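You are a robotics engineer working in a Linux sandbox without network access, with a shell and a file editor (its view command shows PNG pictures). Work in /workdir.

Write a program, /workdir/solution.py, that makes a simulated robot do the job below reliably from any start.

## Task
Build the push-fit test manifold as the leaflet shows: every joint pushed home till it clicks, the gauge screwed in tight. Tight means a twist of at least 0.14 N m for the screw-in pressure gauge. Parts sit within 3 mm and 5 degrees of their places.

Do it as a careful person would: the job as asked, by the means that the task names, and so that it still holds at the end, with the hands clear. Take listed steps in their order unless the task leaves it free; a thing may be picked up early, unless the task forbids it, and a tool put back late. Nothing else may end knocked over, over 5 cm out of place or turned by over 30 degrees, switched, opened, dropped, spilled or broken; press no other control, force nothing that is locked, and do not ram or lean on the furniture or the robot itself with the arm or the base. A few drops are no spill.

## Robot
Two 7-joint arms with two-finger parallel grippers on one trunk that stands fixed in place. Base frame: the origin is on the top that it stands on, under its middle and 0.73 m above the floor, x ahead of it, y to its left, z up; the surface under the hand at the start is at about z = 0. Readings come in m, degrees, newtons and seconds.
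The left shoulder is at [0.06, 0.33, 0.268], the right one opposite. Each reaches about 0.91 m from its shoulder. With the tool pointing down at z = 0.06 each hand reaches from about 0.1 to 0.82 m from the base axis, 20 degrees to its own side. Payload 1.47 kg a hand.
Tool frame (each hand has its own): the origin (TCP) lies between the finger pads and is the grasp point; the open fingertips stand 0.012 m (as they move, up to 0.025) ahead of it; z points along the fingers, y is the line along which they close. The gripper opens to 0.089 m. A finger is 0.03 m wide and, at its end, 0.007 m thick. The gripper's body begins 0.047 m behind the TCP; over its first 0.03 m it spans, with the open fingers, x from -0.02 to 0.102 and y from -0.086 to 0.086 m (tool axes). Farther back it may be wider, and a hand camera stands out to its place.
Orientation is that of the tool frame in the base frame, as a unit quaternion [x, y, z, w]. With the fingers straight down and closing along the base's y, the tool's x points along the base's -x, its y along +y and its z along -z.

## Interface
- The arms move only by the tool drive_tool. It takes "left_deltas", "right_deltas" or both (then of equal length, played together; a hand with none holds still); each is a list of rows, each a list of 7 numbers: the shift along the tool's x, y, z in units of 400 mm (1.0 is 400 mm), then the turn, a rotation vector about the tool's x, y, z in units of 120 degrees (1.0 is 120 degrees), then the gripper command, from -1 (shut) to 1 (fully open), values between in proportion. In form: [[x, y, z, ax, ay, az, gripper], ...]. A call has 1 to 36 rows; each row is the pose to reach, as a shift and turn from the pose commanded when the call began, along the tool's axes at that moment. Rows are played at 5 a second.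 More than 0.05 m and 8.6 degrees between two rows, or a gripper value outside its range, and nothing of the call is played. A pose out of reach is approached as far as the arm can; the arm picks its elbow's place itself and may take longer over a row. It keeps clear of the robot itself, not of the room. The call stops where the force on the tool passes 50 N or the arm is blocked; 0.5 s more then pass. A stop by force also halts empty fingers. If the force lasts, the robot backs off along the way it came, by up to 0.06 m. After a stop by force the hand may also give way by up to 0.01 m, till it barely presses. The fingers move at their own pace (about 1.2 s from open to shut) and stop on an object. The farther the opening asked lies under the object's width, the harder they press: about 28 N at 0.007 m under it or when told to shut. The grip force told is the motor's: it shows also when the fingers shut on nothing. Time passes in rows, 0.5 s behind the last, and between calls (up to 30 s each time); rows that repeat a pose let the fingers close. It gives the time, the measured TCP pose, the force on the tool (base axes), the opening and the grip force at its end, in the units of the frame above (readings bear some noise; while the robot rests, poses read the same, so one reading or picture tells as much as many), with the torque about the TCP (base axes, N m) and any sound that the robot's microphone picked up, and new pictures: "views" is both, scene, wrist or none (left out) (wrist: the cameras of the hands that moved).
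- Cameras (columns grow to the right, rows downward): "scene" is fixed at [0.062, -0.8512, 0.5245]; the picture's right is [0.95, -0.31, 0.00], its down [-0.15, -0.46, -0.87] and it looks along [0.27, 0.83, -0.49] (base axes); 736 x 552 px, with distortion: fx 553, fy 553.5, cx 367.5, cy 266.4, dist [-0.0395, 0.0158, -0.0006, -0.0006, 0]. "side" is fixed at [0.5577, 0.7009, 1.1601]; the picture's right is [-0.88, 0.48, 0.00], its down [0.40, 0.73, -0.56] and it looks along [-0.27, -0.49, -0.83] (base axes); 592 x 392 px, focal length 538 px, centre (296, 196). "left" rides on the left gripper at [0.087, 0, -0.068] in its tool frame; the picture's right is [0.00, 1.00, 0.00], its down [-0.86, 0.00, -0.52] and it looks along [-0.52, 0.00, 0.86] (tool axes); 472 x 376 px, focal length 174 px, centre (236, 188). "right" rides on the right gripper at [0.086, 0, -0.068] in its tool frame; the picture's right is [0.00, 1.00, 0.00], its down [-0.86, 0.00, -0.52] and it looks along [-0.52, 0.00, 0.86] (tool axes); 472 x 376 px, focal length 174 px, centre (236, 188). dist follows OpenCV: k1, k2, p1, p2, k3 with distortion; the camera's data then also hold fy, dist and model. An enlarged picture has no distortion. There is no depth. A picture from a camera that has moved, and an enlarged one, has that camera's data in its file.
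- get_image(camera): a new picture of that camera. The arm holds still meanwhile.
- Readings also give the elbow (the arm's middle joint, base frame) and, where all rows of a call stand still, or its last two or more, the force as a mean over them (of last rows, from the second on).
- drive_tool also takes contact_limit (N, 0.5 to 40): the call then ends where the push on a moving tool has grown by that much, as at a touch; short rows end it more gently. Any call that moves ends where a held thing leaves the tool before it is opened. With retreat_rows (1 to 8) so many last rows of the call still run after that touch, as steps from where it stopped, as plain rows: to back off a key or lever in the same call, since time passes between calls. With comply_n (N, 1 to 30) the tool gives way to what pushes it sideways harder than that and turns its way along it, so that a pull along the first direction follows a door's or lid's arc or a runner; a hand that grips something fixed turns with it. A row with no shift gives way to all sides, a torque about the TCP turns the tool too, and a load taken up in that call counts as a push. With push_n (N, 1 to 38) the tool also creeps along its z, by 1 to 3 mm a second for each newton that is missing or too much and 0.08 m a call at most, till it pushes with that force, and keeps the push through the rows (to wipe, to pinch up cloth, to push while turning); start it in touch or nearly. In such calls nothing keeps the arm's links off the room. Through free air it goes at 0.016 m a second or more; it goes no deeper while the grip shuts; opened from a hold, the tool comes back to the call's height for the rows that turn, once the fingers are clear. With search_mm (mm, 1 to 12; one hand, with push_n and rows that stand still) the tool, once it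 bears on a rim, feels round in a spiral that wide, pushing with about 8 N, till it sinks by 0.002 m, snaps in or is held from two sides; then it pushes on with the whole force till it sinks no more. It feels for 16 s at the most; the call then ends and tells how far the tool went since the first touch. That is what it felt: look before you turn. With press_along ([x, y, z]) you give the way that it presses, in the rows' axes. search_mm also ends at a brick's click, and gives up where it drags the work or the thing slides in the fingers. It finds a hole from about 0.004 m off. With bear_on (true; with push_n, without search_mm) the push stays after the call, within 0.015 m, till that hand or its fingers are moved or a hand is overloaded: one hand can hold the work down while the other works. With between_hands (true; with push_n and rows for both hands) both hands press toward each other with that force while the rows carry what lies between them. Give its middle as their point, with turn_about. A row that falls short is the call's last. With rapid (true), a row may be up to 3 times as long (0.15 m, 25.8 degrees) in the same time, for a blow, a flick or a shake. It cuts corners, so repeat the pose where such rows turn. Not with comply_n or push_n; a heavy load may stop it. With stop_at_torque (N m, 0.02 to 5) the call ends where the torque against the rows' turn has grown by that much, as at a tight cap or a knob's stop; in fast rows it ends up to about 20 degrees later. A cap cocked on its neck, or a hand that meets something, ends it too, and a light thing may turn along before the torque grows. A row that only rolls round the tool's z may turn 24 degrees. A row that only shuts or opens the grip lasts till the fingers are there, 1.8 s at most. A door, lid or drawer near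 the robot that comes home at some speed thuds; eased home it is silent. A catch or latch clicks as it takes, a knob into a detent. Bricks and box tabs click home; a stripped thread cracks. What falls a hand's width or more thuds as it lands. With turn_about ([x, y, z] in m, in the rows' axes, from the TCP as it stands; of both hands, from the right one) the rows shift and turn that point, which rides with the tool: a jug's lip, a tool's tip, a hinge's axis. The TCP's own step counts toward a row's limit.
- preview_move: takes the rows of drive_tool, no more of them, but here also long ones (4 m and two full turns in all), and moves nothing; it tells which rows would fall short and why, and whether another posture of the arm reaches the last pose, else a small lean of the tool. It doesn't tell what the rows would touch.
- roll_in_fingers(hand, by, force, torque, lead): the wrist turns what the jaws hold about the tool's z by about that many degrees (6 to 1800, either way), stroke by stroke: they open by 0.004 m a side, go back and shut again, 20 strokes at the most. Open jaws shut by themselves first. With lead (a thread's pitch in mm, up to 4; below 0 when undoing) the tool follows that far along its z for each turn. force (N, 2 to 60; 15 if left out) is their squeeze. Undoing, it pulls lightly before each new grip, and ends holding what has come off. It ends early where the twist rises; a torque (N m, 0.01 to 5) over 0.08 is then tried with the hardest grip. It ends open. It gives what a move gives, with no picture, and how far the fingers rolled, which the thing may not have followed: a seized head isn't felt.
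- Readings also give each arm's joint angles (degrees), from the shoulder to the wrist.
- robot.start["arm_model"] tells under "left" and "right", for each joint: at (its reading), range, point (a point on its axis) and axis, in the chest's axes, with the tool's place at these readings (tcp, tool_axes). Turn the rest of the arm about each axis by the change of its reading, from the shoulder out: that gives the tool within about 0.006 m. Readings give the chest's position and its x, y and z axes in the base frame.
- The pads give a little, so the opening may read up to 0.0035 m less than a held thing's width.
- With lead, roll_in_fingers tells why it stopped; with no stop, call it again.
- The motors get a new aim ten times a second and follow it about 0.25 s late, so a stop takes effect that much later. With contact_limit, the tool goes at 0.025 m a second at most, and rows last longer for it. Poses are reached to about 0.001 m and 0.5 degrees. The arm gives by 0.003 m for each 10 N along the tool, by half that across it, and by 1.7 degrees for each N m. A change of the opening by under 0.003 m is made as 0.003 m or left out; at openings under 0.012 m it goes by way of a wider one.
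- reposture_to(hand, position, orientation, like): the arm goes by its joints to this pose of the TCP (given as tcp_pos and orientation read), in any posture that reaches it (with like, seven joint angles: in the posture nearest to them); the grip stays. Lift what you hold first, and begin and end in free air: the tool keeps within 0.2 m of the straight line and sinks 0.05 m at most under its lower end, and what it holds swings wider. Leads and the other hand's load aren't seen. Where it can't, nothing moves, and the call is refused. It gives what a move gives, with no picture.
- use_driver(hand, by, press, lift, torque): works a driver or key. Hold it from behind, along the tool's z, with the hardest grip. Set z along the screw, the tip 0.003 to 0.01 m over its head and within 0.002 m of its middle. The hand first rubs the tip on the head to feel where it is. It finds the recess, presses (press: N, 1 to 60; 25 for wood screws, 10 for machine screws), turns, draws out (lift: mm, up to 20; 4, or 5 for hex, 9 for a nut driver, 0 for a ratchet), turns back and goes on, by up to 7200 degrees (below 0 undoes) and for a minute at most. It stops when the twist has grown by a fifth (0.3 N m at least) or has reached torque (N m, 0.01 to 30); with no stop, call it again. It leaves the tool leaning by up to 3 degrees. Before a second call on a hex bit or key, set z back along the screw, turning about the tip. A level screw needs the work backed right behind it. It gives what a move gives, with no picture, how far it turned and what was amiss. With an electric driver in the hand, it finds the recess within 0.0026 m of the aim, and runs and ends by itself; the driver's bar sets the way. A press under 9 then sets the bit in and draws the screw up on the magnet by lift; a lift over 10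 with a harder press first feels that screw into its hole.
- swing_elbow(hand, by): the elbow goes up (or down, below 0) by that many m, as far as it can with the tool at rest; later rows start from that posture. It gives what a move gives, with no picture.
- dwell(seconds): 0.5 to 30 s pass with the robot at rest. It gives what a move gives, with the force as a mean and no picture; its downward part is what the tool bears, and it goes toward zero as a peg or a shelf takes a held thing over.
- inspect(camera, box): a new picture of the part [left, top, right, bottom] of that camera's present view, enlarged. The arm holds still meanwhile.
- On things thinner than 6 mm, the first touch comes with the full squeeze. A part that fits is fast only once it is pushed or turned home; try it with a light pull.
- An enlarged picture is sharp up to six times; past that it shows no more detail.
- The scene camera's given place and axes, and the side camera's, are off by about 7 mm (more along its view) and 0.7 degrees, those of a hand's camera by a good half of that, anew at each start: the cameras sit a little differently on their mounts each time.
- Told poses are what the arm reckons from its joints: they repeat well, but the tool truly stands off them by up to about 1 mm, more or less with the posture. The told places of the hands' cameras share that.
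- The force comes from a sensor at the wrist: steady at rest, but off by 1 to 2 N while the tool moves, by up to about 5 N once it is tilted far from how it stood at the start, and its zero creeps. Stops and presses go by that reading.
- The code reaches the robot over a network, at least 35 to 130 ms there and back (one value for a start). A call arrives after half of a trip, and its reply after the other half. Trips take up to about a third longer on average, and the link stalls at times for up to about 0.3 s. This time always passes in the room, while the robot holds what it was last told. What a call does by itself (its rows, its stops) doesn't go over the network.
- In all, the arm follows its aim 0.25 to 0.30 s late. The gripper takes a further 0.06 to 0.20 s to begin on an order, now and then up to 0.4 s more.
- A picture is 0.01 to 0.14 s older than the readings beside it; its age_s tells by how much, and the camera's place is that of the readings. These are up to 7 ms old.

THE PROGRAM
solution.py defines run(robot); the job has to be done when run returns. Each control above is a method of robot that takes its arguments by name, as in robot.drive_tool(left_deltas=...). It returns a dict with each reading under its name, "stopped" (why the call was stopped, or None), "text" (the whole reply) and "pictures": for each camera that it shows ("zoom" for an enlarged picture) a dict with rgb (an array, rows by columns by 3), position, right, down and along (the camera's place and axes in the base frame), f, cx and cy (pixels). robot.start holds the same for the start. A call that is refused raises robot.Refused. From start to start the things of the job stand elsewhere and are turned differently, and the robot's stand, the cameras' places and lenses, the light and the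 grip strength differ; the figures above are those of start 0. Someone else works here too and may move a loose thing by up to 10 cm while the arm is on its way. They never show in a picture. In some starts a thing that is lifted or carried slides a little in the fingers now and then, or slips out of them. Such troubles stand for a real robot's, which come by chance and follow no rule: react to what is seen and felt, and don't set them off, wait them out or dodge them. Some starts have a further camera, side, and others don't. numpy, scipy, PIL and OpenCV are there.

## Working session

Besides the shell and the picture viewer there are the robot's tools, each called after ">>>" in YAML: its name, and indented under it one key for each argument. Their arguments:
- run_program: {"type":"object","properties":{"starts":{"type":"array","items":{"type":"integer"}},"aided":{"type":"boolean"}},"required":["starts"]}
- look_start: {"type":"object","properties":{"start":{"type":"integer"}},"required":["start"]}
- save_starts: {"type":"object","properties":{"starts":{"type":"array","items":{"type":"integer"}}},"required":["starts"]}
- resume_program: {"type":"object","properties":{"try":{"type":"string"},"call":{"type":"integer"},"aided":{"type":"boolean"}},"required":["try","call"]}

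Start 0 reads:
clock: 0.0
left_tcp_pos: [0.4114, 0.2129, 0.2691]
left_orientation: [0.0, 1.0, 0.0, 0.0]
left_contact_force: [0.0, 0.0, 0.0]
left_wrist_torque: [0.0, 0.0, 0.0]
left_width: 0.0887
left_finger_force: 0.0
left_joint angles: [68.8, -29.1, -42.0, 129.9, -19.9, 73.6, -143.6]
left_elbow: [0.054, 0.4442, 0.5431]
right_tcp_pos: [0.3866, -0.0647, 0.291]
right_orientation: [0.001, 1.0, 0.0, 0.001]
right_contact_force: [0.0, 0.0, 0.0]
right_wrist_torque: [0.0, 0.0, 0.0]
right_width: 0.0887
right_finger_force: 0.0
right_joint angles: [37.1, -11.2, 1.9, 118.5, 0.4, 72.6, -141.1]
right_elbow: [0.054, -0.3321, 0.5659]
chest position: [0.0001, 0.0, 0.2679]
chest axes: [[1.0, -0.0004, 0.0], [0.0004, 1.0, 0.0], [0.0, 0.0, 1.0]]
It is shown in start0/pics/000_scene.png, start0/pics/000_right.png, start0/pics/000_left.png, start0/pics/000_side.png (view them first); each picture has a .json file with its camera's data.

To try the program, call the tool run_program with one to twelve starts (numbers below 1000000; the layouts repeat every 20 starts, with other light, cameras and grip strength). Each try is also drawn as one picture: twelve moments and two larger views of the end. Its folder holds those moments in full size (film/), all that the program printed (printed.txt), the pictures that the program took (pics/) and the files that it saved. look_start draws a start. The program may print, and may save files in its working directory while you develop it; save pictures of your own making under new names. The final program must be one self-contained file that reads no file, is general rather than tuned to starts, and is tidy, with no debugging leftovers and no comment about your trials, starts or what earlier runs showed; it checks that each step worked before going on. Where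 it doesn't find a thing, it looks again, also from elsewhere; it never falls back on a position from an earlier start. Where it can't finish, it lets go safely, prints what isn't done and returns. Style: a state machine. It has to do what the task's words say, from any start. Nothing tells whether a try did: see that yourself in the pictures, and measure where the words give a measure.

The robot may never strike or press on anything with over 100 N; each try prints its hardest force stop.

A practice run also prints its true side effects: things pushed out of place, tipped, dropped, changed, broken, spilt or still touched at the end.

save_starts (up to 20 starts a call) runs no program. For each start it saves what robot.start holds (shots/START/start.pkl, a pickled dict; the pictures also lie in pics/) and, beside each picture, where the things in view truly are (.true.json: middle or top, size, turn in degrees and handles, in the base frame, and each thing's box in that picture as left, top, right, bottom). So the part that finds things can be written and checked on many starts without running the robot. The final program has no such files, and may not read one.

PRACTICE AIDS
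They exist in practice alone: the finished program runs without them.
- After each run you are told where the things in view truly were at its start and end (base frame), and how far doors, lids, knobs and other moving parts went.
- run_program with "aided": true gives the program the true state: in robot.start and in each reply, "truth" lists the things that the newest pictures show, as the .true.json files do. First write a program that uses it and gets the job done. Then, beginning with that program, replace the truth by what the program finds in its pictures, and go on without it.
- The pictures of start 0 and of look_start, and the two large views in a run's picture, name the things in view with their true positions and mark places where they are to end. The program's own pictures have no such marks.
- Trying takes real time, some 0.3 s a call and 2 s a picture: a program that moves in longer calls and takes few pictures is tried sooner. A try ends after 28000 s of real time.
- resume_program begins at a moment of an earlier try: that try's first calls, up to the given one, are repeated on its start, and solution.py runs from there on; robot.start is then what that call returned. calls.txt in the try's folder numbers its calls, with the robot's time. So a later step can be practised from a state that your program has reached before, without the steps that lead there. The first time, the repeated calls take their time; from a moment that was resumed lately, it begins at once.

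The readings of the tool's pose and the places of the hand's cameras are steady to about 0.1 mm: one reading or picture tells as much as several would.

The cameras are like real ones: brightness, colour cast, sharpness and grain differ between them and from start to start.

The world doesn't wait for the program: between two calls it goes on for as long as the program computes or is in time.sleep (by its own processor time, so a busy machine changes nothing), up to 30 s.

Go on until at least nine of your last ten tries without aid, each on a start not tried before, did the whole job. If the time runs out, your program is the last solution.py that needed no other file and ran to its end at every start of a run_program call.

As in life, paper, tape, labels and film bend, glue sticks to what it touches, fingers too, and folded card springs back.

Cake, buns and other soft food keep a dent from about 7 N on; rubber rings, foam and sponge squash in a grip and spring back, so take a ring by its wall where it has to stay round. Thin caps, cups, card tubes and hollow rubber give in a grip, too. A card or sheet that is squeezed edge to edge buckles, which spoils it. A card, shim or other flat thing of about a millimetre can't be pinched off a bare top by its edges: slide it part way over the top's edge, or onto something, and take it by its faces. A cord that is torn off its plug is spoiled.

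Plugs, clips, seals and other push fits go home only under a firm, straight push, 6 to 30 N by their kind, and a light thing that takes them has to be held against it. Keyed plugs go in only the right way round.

```bash
cd /workdir; ls -laR . | head -50; cat start0/pics/*.json; nproc; python3 -V; pip list 2>/dev/null
```

```text
.:
total 16
drwxr-xr-x  4 agent agent 4096 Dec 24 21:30 .
drwxr-xr-x 22 root  root  4096 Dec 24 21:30 ..
drwxr-xr-x  2 agent agent 4096 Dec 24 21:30 pics
drwxr-xr-x  3 agent agent 4096 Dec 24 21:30 start0

./pics:
total 8
drwxr-xr-x 2 agent agent 4096 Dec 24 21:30 .
drwxr-xr-x 4 agent agent 4096 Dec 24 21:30 ..

./start0:
total 12
drwxr-xr-x 3 agent agent 4096 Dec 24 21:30 .
drwxr-xr-x 4 agent agent 4096 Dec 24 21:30 ..
drwxr-xr-x 2 agent agent 4096 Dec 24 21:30 pics

./start0/pics:
total 1328
drwxr-xr-x 2 agent agent   4096 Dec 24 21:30 .
drwxr-xr-x 3 agent agent   4096 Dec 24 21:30 ..
-rw-r--r-- 1 agent agent    192 Jan  1  1970 000_left.json
-rw-r--r-- 1 agent agent 231544 Jan  1  1970 000_left.png
-rw-r--r-- 1 agent agent    196 Jan  1  1970 000_right.json
-rw-r--r-- 1 agent agent 287536 Jan  1  1970 000_right.png
-rw-r--r-- 1 agent agent    277 Jan  1  1970 000_scene.json
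-rw-r--r-- 1 agent agent 453640 Jan  1  1970 000_scene.png
-rw-r--r-- 1 agent agent    198 Jan  1  1970 000_side.json
-rw-r--r-- 1 agent agent 352951 Jan  1  1970 000_side.png
{"position": [0.3241, 0.2124, 0.3358], "right": [0.0, 1.0, 0.0013], "down": [0.8561, -0.0007, 0.5168], "along": [0.5168, 0.0012, -0.8561], "f": 174.1, "cx": 236.0, "cy": 188.0, "age_s": 0.068}{"position": [0.2996, -0.0646, 0.3582], "right": [0.0008, 1.0, 0.0015], "down": [0.8553, -0.0014, 0.5181], "along": [0.5181, 0.0009, -0.8553], "f": 174.1, "cx": 236.0, "cy": 188.0, "age_s": 0.098}{"position": [0.062, -0.8512, 0.5245], "right": [0.9504, -0.3111, 0.0], "down": [-0.1511, -0.4614, -0.8742], "along": [0.272, 0.8308, -0.4855], "f": 553.0, "cx": 367.5, "cy": 266.4, "fy": 553.5, "dist": [-0.0395, 0.0158, -0.0006, -0.0006, 0], "model": "radial", "age_s": 0.077}{"position": [0.5577, 0.7009, 1.1601], "right": [-0.8772, 0.4802, 0.0], "down": [0.3972, 0.7256, -0.5619], "along": [-0.2698, -0.4929, -0.8272], "f": 538.5, "cx": 296.0, "cy": 196.0, "age_s": 0.078}2
Python 3.13.15
```

View /workdir/start0/pics/000_scene.png

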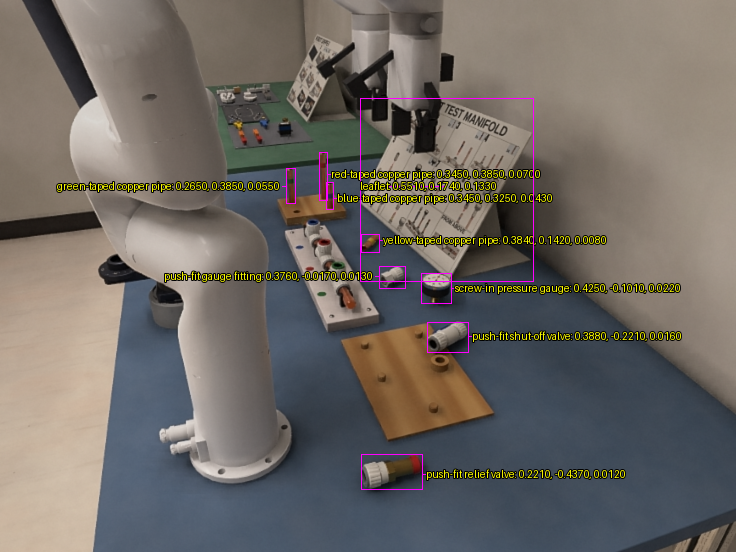

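View /workdir/start0/pics/000_right.png

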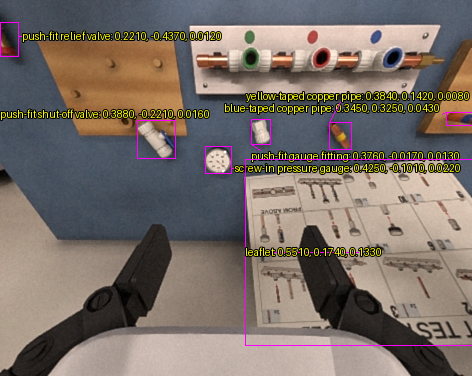

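View /workdir/start0/pics/000_left.png

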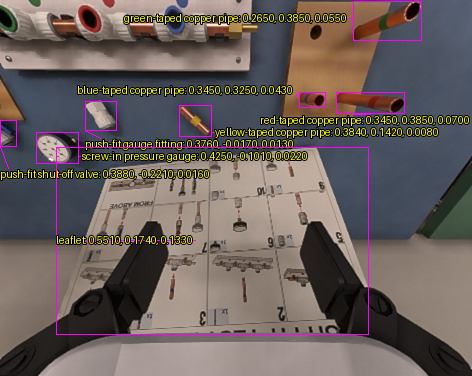

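View /workdir/start0/pics/000_side.png

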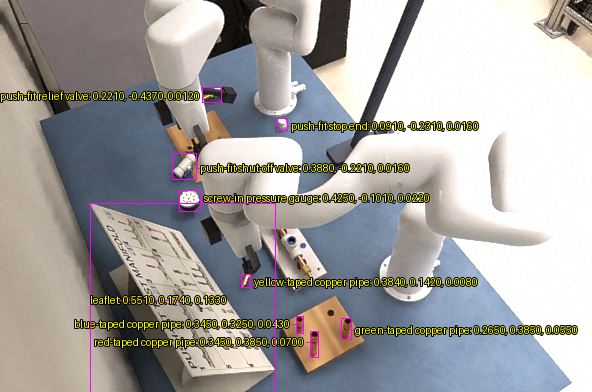

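>>> save_starts:
  starts: [0,1,2,3,4,5,6,7,8,9,10,11,12,13,14,15,16,17,18,19]

```text
shots/0: start.pkl, pics/000_scene.true.json, pics/000_right.true.json, pics/000_left.true.json, pics/000_side.true.json
shots/1: start.pkl, pics/000_scene.true.json, pics/000_right.true.json, pics/000_left.true.json, pics/000_side.true.json
shots/2: start.pkl, pics/000_scene.true.json, pics/000_right.true.json, pics/000_left.true.json, pics/000_side.true.json
shots/3: start.pkl, pics/000_scene.true.json, pics/000_right.true.json, pics/000_left.true.json, pics/000_side.true.json
shots/4: start.pkl, pics/000_scene.true.json, pics/000_right.true.json, pics/000_left.true.json, pics/000_side.true.json
shots/5: start.pkl, pics/000_scene.true.json, pics/000_right.true.json, pics/000_left.true.json, pics/000_side.true.json
shots/6: start.pkl, pics/000_scene.true.json, pics/000_right.true.json, pics/000_left.true.json, pics/000_side.true.json
shots/7: start.pkl, pics/000_scene.true.json, pics/000_right.true.json, pics/000_left.true.json, pics/000_side.true.json
shots/8: start.pkl, pics/000_scene.true.json, pics/000_right.true.json, pics/000_left.true.json, pics/000_side.true.json
shots/9: start.pkl, pics/000_scene.true.json, pics/000_right.true.json, pics/000_left.true.json, pics/000_side.true.json
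shots/10: start.pkl, pics/000_scene.true.json, pics/000_right.true.json, pics/000_left.true.json, pics/000_side.true.json
shots/11: start.pkl, pics/000_scene.true.json, pics/000_right.true.json, pics/000_left.true.json, pics/000_side.true.json
shots/12: start.pkl, pics/000_scene.true.json, pics/000_right.true.json, pics/000_left.true.json, pics/000_side.true.json
shots/13: start.pkl, pics/000_scene.true.json, pics/000_right.true.json, pics/000_left.true.json, pics/000_side.true.json
shots/14: start.pkl, pics/000_scene.true.json, pics/000_right.true.json, pics/000_left.true.json, pics/000_side.true.json
shots/15: start.pkl, pics/000_scene.true.json, pics/000_right.true.json, pics/000_left.true.json, pics/000_side.true.json
shots/16: start.pkl, pics/000_scene.true.json, pics/000_right.true.json, pics/000_left.true.json, pics/000_side.true.json
shots/17: start.pkl, pics/000_scene.true.json, pics/000_right.true.json, pics/000_left.true.json, pics/000_side.true.json
shots/18: start.pkl, pics/000_scene.true.json, pics/000_right.true.json, pics/000_left.true.json, pics/000_side.true.json
shots/19: start.pkl, pics/000_scene.true.json, pics/000_right.true.json, pics/000_left.true.json, pics/000_side.true.json
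```

```bash
cd /workdir; ls -R shots | head -40; for f in shots/0/pics/*.true.json shots/0/*.true.json; do echo $f; cat $f; echo; done; python3 -c "
import pickle,numpy as np
d=pickle.load(open('shots/0/start.pkl','rb'))
for k,v in d.items():
    if k=='pictures':
        for c,p in v.items(): print(c,{a:(b.shape if hasattr(b,'shape') and b.ndim>1 else b) for a,b in p.items()})
    else: print(k,v)
"; python3 -c "
import cv2,scipy,numpy,PIL;print(cv2.__version__,scipy.__version__,numpy.__version__,PIL.__version__)"; python3 -c "import torch"; python3 -c "import sklearn"; python3 -c "import matplotlib"; which gcc g++ cc; free -g
```

```text
shots:
0
1
10
11
12
13
14
15
16
17
18
19
2
3
4
5
6
7
8
9

shots/0:
pics
start.pkl

shots/0/pics:
000_left.json
000_left.png
000_left.true.json
000_right.json
000_right.png
000_right.true.json
000_scene.json
000_scene.png
000_scene.true.json
000_side.json
000_side.png
000_side.true.json

shots/0/pics/000_left.true.json
{"time_s": 0.0, "things": [{"name": "red-taped copper pipe", "centre": [0.345, 0.385, 0.07], "size": [0.015, 0.015, 0.13], "yaw": -90.0, "tilt": 0, "foot_top_z": [0.005, 0.135], "box": [336, 92, 404, 113]}, {"name": "blue-taped copper pipe", "centre": [0.345, 0.325, 0.043], "size": [0.015, 0.015, 0.075], "yaw": -90.0, "tilt": 0, "foot_top_z": [0.005, 0.08], "box": [299, 92, 325, 107]}, {"name": "green-taped copper pipe", "centre": [0.265, 0.385, 0.055], "size": [0.015, 0.015, 0.1], "yaw": -90.0, "tilt": 0, "foot_top_z": [0.005, 0.105], "box": [353, 1, 421, 40]}, {"name": "push-fit gauge fitting", "centre": [0.376, -0.017, 0.013], "size": [0.027, 0.027, 0.041], "yaw": -160.0, "tilt": 95, "foot_top_z": [-0.002, 0.029], "box": [85, 101, 116, 130]}, {"name": "screw-in pressure gauge", "centre": [0.425, -0.101, 0.022], "size":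 [0.05, 0.05, 0.043], "yaw": -178.0, "tilt": 0, "foot_top_z": [0.0, 0.043], "box": [36, 132, 78, 163]}, {"name": "push-fit relief valve", "centre": [0.221, -0.437, 0.012], "size": [0.027, 0.027, 0.068], "yaw": -83.0, "tilt": 92, "foot_top_z": [-0.007, 0.031]}, {"name": "push-fit shut-off valve", "centre": [0.388, -0.221, 0.016], "size": [0.027, 0.037, 0.074], "yaw": 93.0, "tilt": 96, "foot_top_z": [-0.006, 0.038], "box": [0, 120, 16, 146]}, {"name": "yellow-taped copper pipe", "centre": [0.384, 0.142, 0.008], "size": [0.015, 0.015, 0.06], "yaw": -45.0, "tilt": 90, "foot_top_z": [0.0, 0.015], "box": [179, 105, 211, 136]}, {"name": "push-fit stop end", "centre": [0.091, -0.231, 0.016], "size": [0.027, 0.027, 0.031], "yaw": -59.0, "tilt": 0, "foot_top_z": [0.0, 0.031]}, {"name": "leaflet", "centre": [0.551, 0.174, 0.133], "size": [0.42, 0.193, 0.265], "yaw": -84.0, "tilt": 0, "foot_top_z": [0.0, 0.265], "box": [56, 147, 368, 334]}]}
shots/0/pics/000_right.true.json
{"time_s": 0.0, "things": [{"name": "red-taped copper pipe", "centre": [0.345, 0.385, 0.07], "size": [0.015, 0.015, 0.13], "yaw": -90.0, "tilt": 0, "foot_top_z": [0.005, 0.135]}, {"name": "blue-taped copper pipe", "centre": [0.345, 0.325, 0.043], "size": [0.015, 0.015, 0.075], "yaw": -90.0, "tilt": 0, "foot_top_z": [0.005, 0.08], "box": [446, 112, 472, 125]}, {"name": "green-taped copper pipe", "centre": [0.265, 0.385, 0.055], "size": [0.015, 0.015, 0.1], "yaw": -90.0, "tilt": 0, "foot_top_z": [0.005, 0.105]}, {"name": "push-fit gauge fitting", "centre": [0.376, -0.017, 0.013], "size": [0.027, 0.027, 0.041], "yaw": -160.0, "tilt": 95, "foot_top_z": [-0.002, 0.029], "box": [251, 119, 270, 144]}, {"name": "screw-in pressure gauge", "centre": [0.425, -0.101, 0.022], "size": [0.05, 0.05, 0.043], "yaw": -178.0, "tilt":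 0, "foot_top_z": [0.0, 0.043], "box": [205, 146, 231, 173]}, {"name": "push-fit relief valve", "centre": [0.221, -0.437, 0.012], "size": [0.027, 0.027, 0.068], "yaw": -83.0, "tilt": 92, "foot_top_z": [-0.007, 0.031], "box": [0, 22, 18, 56]}, {"name": "push-fit shut-off valve", "centre": [0.388, -0.221, 0.016], "size": [0.027, 0.037, 0.074], "yaw": 93.0, "tilt": 96, "foot_top_z": [-0.006, 0.038], "box": [137, 120, 175, 158]}, {"name": "yellow-taped copper pipe", "centre": [0.384, 0.142, 0.008], "size": [0.015, 0.015, 0.06], "yaw": -45.0, "tilt": 90, "foot_top_z": [0.0, 0.015], "box": [329, 122, 351, 149]}, {"name": "push-fit stop end", "centre": [0.091, -0.231, 0.016], "size": [0.027, 0.027, 0.031], "yaw": -59.0, "tilt": 0, "foot_top_z": [0.0, 0.031]}, {"name": "leaflet", "centre": [0.551, 0.174, 0.133], "size": [0.42, 0.193, 0.265], "yaw": -84.0, "tilt": 0, "foot_top_z": [0.0, 0.265], "box": [245, 159, 472, 345]}]}
shots/0/pics/000_scene.true.json
{"time_s": 0.0, "things": [{"name": "red-taped copper pipe", "centre": [0.345, 0.385, 0.07], "size": [0.015, 0.015, 0.13], "yaw": -90.0, "tilt": 0, "foot_top_z": [0.005, 0.135], "box": [319, 152, 327, 200]}, {"name": "blue-taped copper pipe", "centre": [0.345, 0.325, 0.043], "size": [0.015, 0.015, 0.075], "yaw": -90.0, "tilt": 0, "foot_top_z": [0.005, 0.08], "box": [326, 182, 333, 209]}, {"name": "green-taped copper pipe", "centre": [0.265, 0.385, 0.055], "size": [0.015, 0.015, 0.1], "yaw": -90.0, "tilt": 0, "foot_top_z": [0.005, 0.105], "box": [286, 168, 295, 203]}, {"name": "push-fit gauge fitting", "centre": [0.376, -0.017, 0.013], "size": [0.027, 0.027, 0.041], "yaw": -160.0, "tilt": 95, "foot_top_z": [-0.002, 0.029], "box": [379, 266, 405, 288]}, {"name": "screw-in pressure gauge", "centre": [0.425, -0.101, 0.022], "size":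 [0.05, 0.05, 0.043], "yaw": -178.0, "tilt": 0, "foot_top_z": [0.0, 0.043], "box": [421, 273, 451, 303]}, {"name": "push-fit relief valve", "centre": [0.221, -0.437, 0.012], "size": [0.027, 0.027, 0.068], "yaw": -83.0, "tilt": 92, "foot_top_z": [-0.007, 0.031], "box": [361, 454, 422, 489]}, {"name": "push-fit shut-off valve", "centre": [0.388, -0.221, 0.016], "size": [0.027, 0.037, 0.074], "yaw": 93.0, "tilt": 96, "foot_top_z": [-0.006, 0.038], "box": [427, 322, 468, 352]}, {"name": "yellow-taped copper pipe", "centre": [0.384, 0.142, 0.008], "size": [0.015, 0.015, 0.06], "yaw": -45.0, "tilt": 90, "foot_top_z": [0.0, 0.015], "box": [361, 234, 379, 252]}, {"name": "push-fit stop end", "centre": [0.091, -0.231, 0.016], "size": [0.027, 0.027, 0.031], "yaw": -59.0, "tilt": 0, "foot_top_z": [0.0, 0.031]}, {"name": "leaflet", "centre": [0.551, 0.174, 0.133], "size": [0.42, 0.193, 0.265], "yaw": -84.0, "tilt": 0, "foot_top_z": [0.0, 0.265], "box": [360, 98, 533, 281]}]}
shots/0/pics/000_side.true.json
{"time_s": 0.0, "things": [{"name": "red-taped copper pipe", "centre": [0.345, 0.385, 0.07], "size": [0.015, 0.015, 0.13], "yaw": -90.0, "tilt": 0, "foot_top_z": [0.005, 0.135], "box": [310, 331, 318, 357]}, {"name": "blue-taped copper pipe", "centre": [0.345, 0.325, 0.043], "size": [0.015, 0.015, 0.075], "yaw": -90.0, "tilt": 0, "foot_top_z": [0.005, 0.08], "box": [296, 316, 303, 333]}, {"name": "green-taped copper pipe", "centre": [0.265, 0.385, 0.055], "size": [0.015, 0.015, 0.1], "yaw": -90.0, "tilt": 0, "foot_top_z": [0.005, 0.105], "box": [341, 318, 351, 339]}, {"name": "push-fit gauge fitting", "centre": [0.376, -0.017, 0.013], "size": [0.027, 0.027, 0.041], "yaw": -160.0, "tilt": 95, "foot_top_z": [-0.002, 0.029]}, {"name": "screw-in pressure gauge", "centre": [0.425, -0.101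, 0.022], "size": [0.05, 0.05, 0.043], "yaw": -178.0, "tilt": 0, "foot_top_z": [0.0, 0.043], "box": [179, 190, 200, 211]}, {"name": "push-fit relief valve", "centre": [0.221, -0.437, 0.012], "size": [0.027, 0.027, 0.068], "yaw": -83.0, "tilt": 92, "foot_top_z": [-0.007, 0.031], "box": [202, 87, 221, 102]}, {"name": "push-fit shut-off valve", "centre": [0.388, -0.221, 0.016], "size": [0.027, 0.037, 0.074], "yaw": 93.0, "tilt": 96, "foot_top_z": [-0.006, 0.038], "box": [172, 153, 196, 179]}, {"name": "yellow-taped copper pipe", "centre": [0.384, 0.142, 0.008], "size": [0.015, 0.015, 0.06], "yaw": -45.0, "tilt": 90, "foot_top_z": [0.0, 0.015], "box": [241, 274, 250, 287]}, {"name": "push-fit stop end", "centre": [0.091, -0.231, 0.016], "size": [0.027, 0.027, 0.031], "yaw": -59.0, "tilt": 0, "foot_top_z": [0.0, 0.031], "box": [277, 118, 287, 130]}, {"name": "leaflet", "centre": [0.551, 0.174, 0.133], "size": [0.42, 0.193, 0.265], "yaw": -84.0, "tilt": 0, "foot_top_z": [0.0, 0.265], "box": [90, 203, 275, 392]}]}
shots/0/*.true.json

stopped None
text clock: 0.0
left_tcp_pos: [0.4114, 0.2129, 0.2691]
left_orientation: [0.0, 1.0, 0.0, 0.0]
left_contact_force: [0.0, 0.0, 0.0]
left_wrist_torque: [0.0, 0.0, 0.0]
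left_width: 0.0887
left_finger_force: 0.0
left_joint angles: [68.8, -29.1, -42.0, 129.9, -19.9, 73.6, -143.6]
left_elbow: [0.054, 0.4442, 0.5431]
right_tcp_pos: [0.3866, -0.0647, 0.291]
right_orientation: [0.001, 1.0, 0.0, 0.001]
right_contact_force: [0.0, 0.0, 0.0]
right_wrist_torque: [0.0, 0.0, 0.0]
right_width: 0.0887
right_finger_force: 0.0
right_joint angles: [37.1, -11.2, 1.9, 118.5, 0.4, 72.6, -141.1]
right_elbow: [0.054, -0.3321, 0.5659]
chest position: [0.0001, 0.0, 0.2679]
chest axes: [[1.0, -0.0004, 0.0], [0.0004, 1.0, 0.0], [0.0, 0.0, 1.0]]
clock 0.0
left_tcp_pos [0.4114, 0.2129, 0.2691]
left_orientation [0.0, 1.0, 0.0, 0.0]
left_contact_force [0.0, 0.0, 0.0]
left_wrist_torque [0.0, 0.0, 0.0]
left_width 0.0887
left_finger_force 0.0
left_joint angles [68.8, -29.1, -42.0, 129.9, -19.9, 73.6, -143.6]
left_elbow [0.054, 0.4442, 0.5431]
right_tcp_pos [0.3866, -0.0647, 0.291]
right_orientation [0.001, 1.0, 0.0, 0.001]
right_contact_force [0.0, 0.0, 0.0]
right_wrist_torque [0.0, 0.0, 0.0]
right_width 0.0887
right_finger_force 0.0
right_joint angles [37.1, -11.2, 1.9, 118.5, 0.4, 72.6, -141.1]
right_elbow [0.054, -0.3321, 0.5659]
chest position [0.0001, 0.0, 0.2679]
chest axes [[1.0, -0.0004, 0.0], [0.0004, 1.0, 0.0], [0.0, 0.0, 1.0]]
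scene {'position': array([ 0.062 , -0.8512,  0.5245]), 'right': array([ 0.9504, -0.3111,  0.    ]), 'down': array([-0.1511, -0.4614, -0.8742]), 'along': array([ 0.272 ,  0.8308, -0.4855]), 'f': 553.0, 'cx': 367.5, 'cy': 266.4, 'fy': 553.5, 'dist': array([-0.0395,  0.0158, -0.0006, -0.0006,  0.    ]), 'model': 'radial', 'age_s': 0.077, 'rgb': (552, 736, 3)}
right {'position': array([ 0.2996, -0.0646,  0.3582]), 'right': array([8.0e-04, 1.0e+00, 1.5e-03]), 'down': array([ 0.8553, -0.0014,  0.5181]), 'along': array([ 0.5181,  0.0009, -0.8553]), 'f': 174.1, 'cx': 236.0, 'cy': 188.0, 'age_s': 0.098, 'rgb': (376, 472, 3)}
left {'position': array([0.3241, 0.2124, 0.3358]), 'right': array([0.    , 1.    , 0.0013]), 'down': array([ 8.561e-01, -7.000e-04,  5.168e-01]), 'along': array([ 0.5168,  0.0012, -0.8561]), 'f': 174.1, 'cx': 236.0, 'cy': 188.0, 'age_s': 0.068, 'rgb': (376, 472, 3)}
side {'position': array([0.5577, 0.7009, 1.1601]), 'right': array([-0.8772,  0.4802,  0.    ]), 'down': array([ 0.3972,  0.7256, -0.5619]), 'along': array([-0.2698, -0.4929, -0.8272]), 'f': 538.5, 'cx': 296.0, 'cy': 196.0, 'age_s': 0.078, 'rgb': (392, 592, 3)}
arm_model {'left': {'at': [68.8, -29.15, -42.04, 129.92, -19.89, 73.57, -143.59], 'range': [[-175.0, 175.0], [-116.0, 118.0], [-175.0, 175.0], [-3.0, 181.0], [-175.0, 175.0], [-95.0, 178.0], [-175.0, 175.0]], 'point': [[0.06, 0.33, 0.0], [0.06, 0.33, 0.0], [0.0084, 0.4631, 0.2559], [0.0535, 0.444, 0.2749], [0.3501, 0.2579, 0.2479], [0.3501, 0.2579, 0.2479], [0.4112, 0.2128, 0.1509]], 'axis': [[0.0, 0.0, -1.0], [0.9324, 0.3616, 0.0], [0.1761, -0.4541, -0.8734], [0.4809, 0.8138, -0.3262], [-0.7717, 0.5695, 0.2831], [0.5938, 0.8046, 0.0002], [0.0, -0.0002, 1.0]], 'slides': [False, False, False, False, False, False, False], 'tcp': [0.4112, 0.2129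, 0.0011], 'tool_axes': [[-1.0, 0.0003, 0.0], [0.0003, 1.0, 0.0002], [0.0, 0.0002, -1.0]]}, 'right': {'at': [37.1, -11.21, 1.87, 118.51, 0.36, 72.61, -141.12], 'range': [[-175.0, 175.0], [-116.0, 118.0], [-175.0, 175.0], [-3.0, 181.0], [-175.0, 175.0], [-95.0, 178.0], [-175.0, 175.0]], 'point': [[0.06, -0.33, 0.0], [0.06, -0.33, 0.0], [0.0146, -0.3644, 0.2874], [0.0546, -0.3319, 0.2976], [0.327, -0.1121, 0.2698], [0.327, -0.1121, 0.2698], [0.3864, -0.0644, 0.1729]], 'axis': [[0.0, 0.0, 1.0], [-0.6032, 0.7976, 0.0], [-0.1551, -0.1173, 0.9809], [-0.6284, 0.7779, -0.0063], [0.7439, 0.5985, -0.2974], [-0.6269, 0.7791, -0.0003], [0.0013, 0.0007, -1.0]], 'slides': [False, False, False, False, False, False, False], 'tcp': [0.3865, -0.0643, 0.0231], 'tool_axes': [[-1.0, 0.0011, -0.0013], [0.0011, 1.0, 0.0007], [0.0013, 0.0007, -1.0]]}}
4.12.0 1.16.1 2.3.5 12.3.0
               total        used        free      shared  buff/cache   available
Mem:               3           0           3           0           0           3
Swap:              0           0           0cat: 'shots/0/*.true.json': No such file or directory
Traceback (most recent call last):
  File "<string>", line 1, in <module>
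    import torch
ModuleNotFoundError: No module named 'torch'
Traceback (most recent call last):
  File "<string>", line 1, in <module>
    import sklearn
ModuleNotFoundError: No module named 'sklearn'
Traceback (most recent call last):
  File "<string>", line 1, in <module>
    import matplotlib
ModuleNotFoundError: No module named 'matplotlib'
which: no gcc in (/usr/local/sbin:/usr/local/bin:/usr/sbin:/usr/bin:/sbin:/bin)
which: no g++ in (/usr/local/sbin:/usr/local/bin:/usr/sbin:/usr/bin:/sbin:/bin)
which: no cc in (/usr/local/sbin:/usr/local/bin:/usr/sbin:/usr/bin:/sbin:/bin)
```

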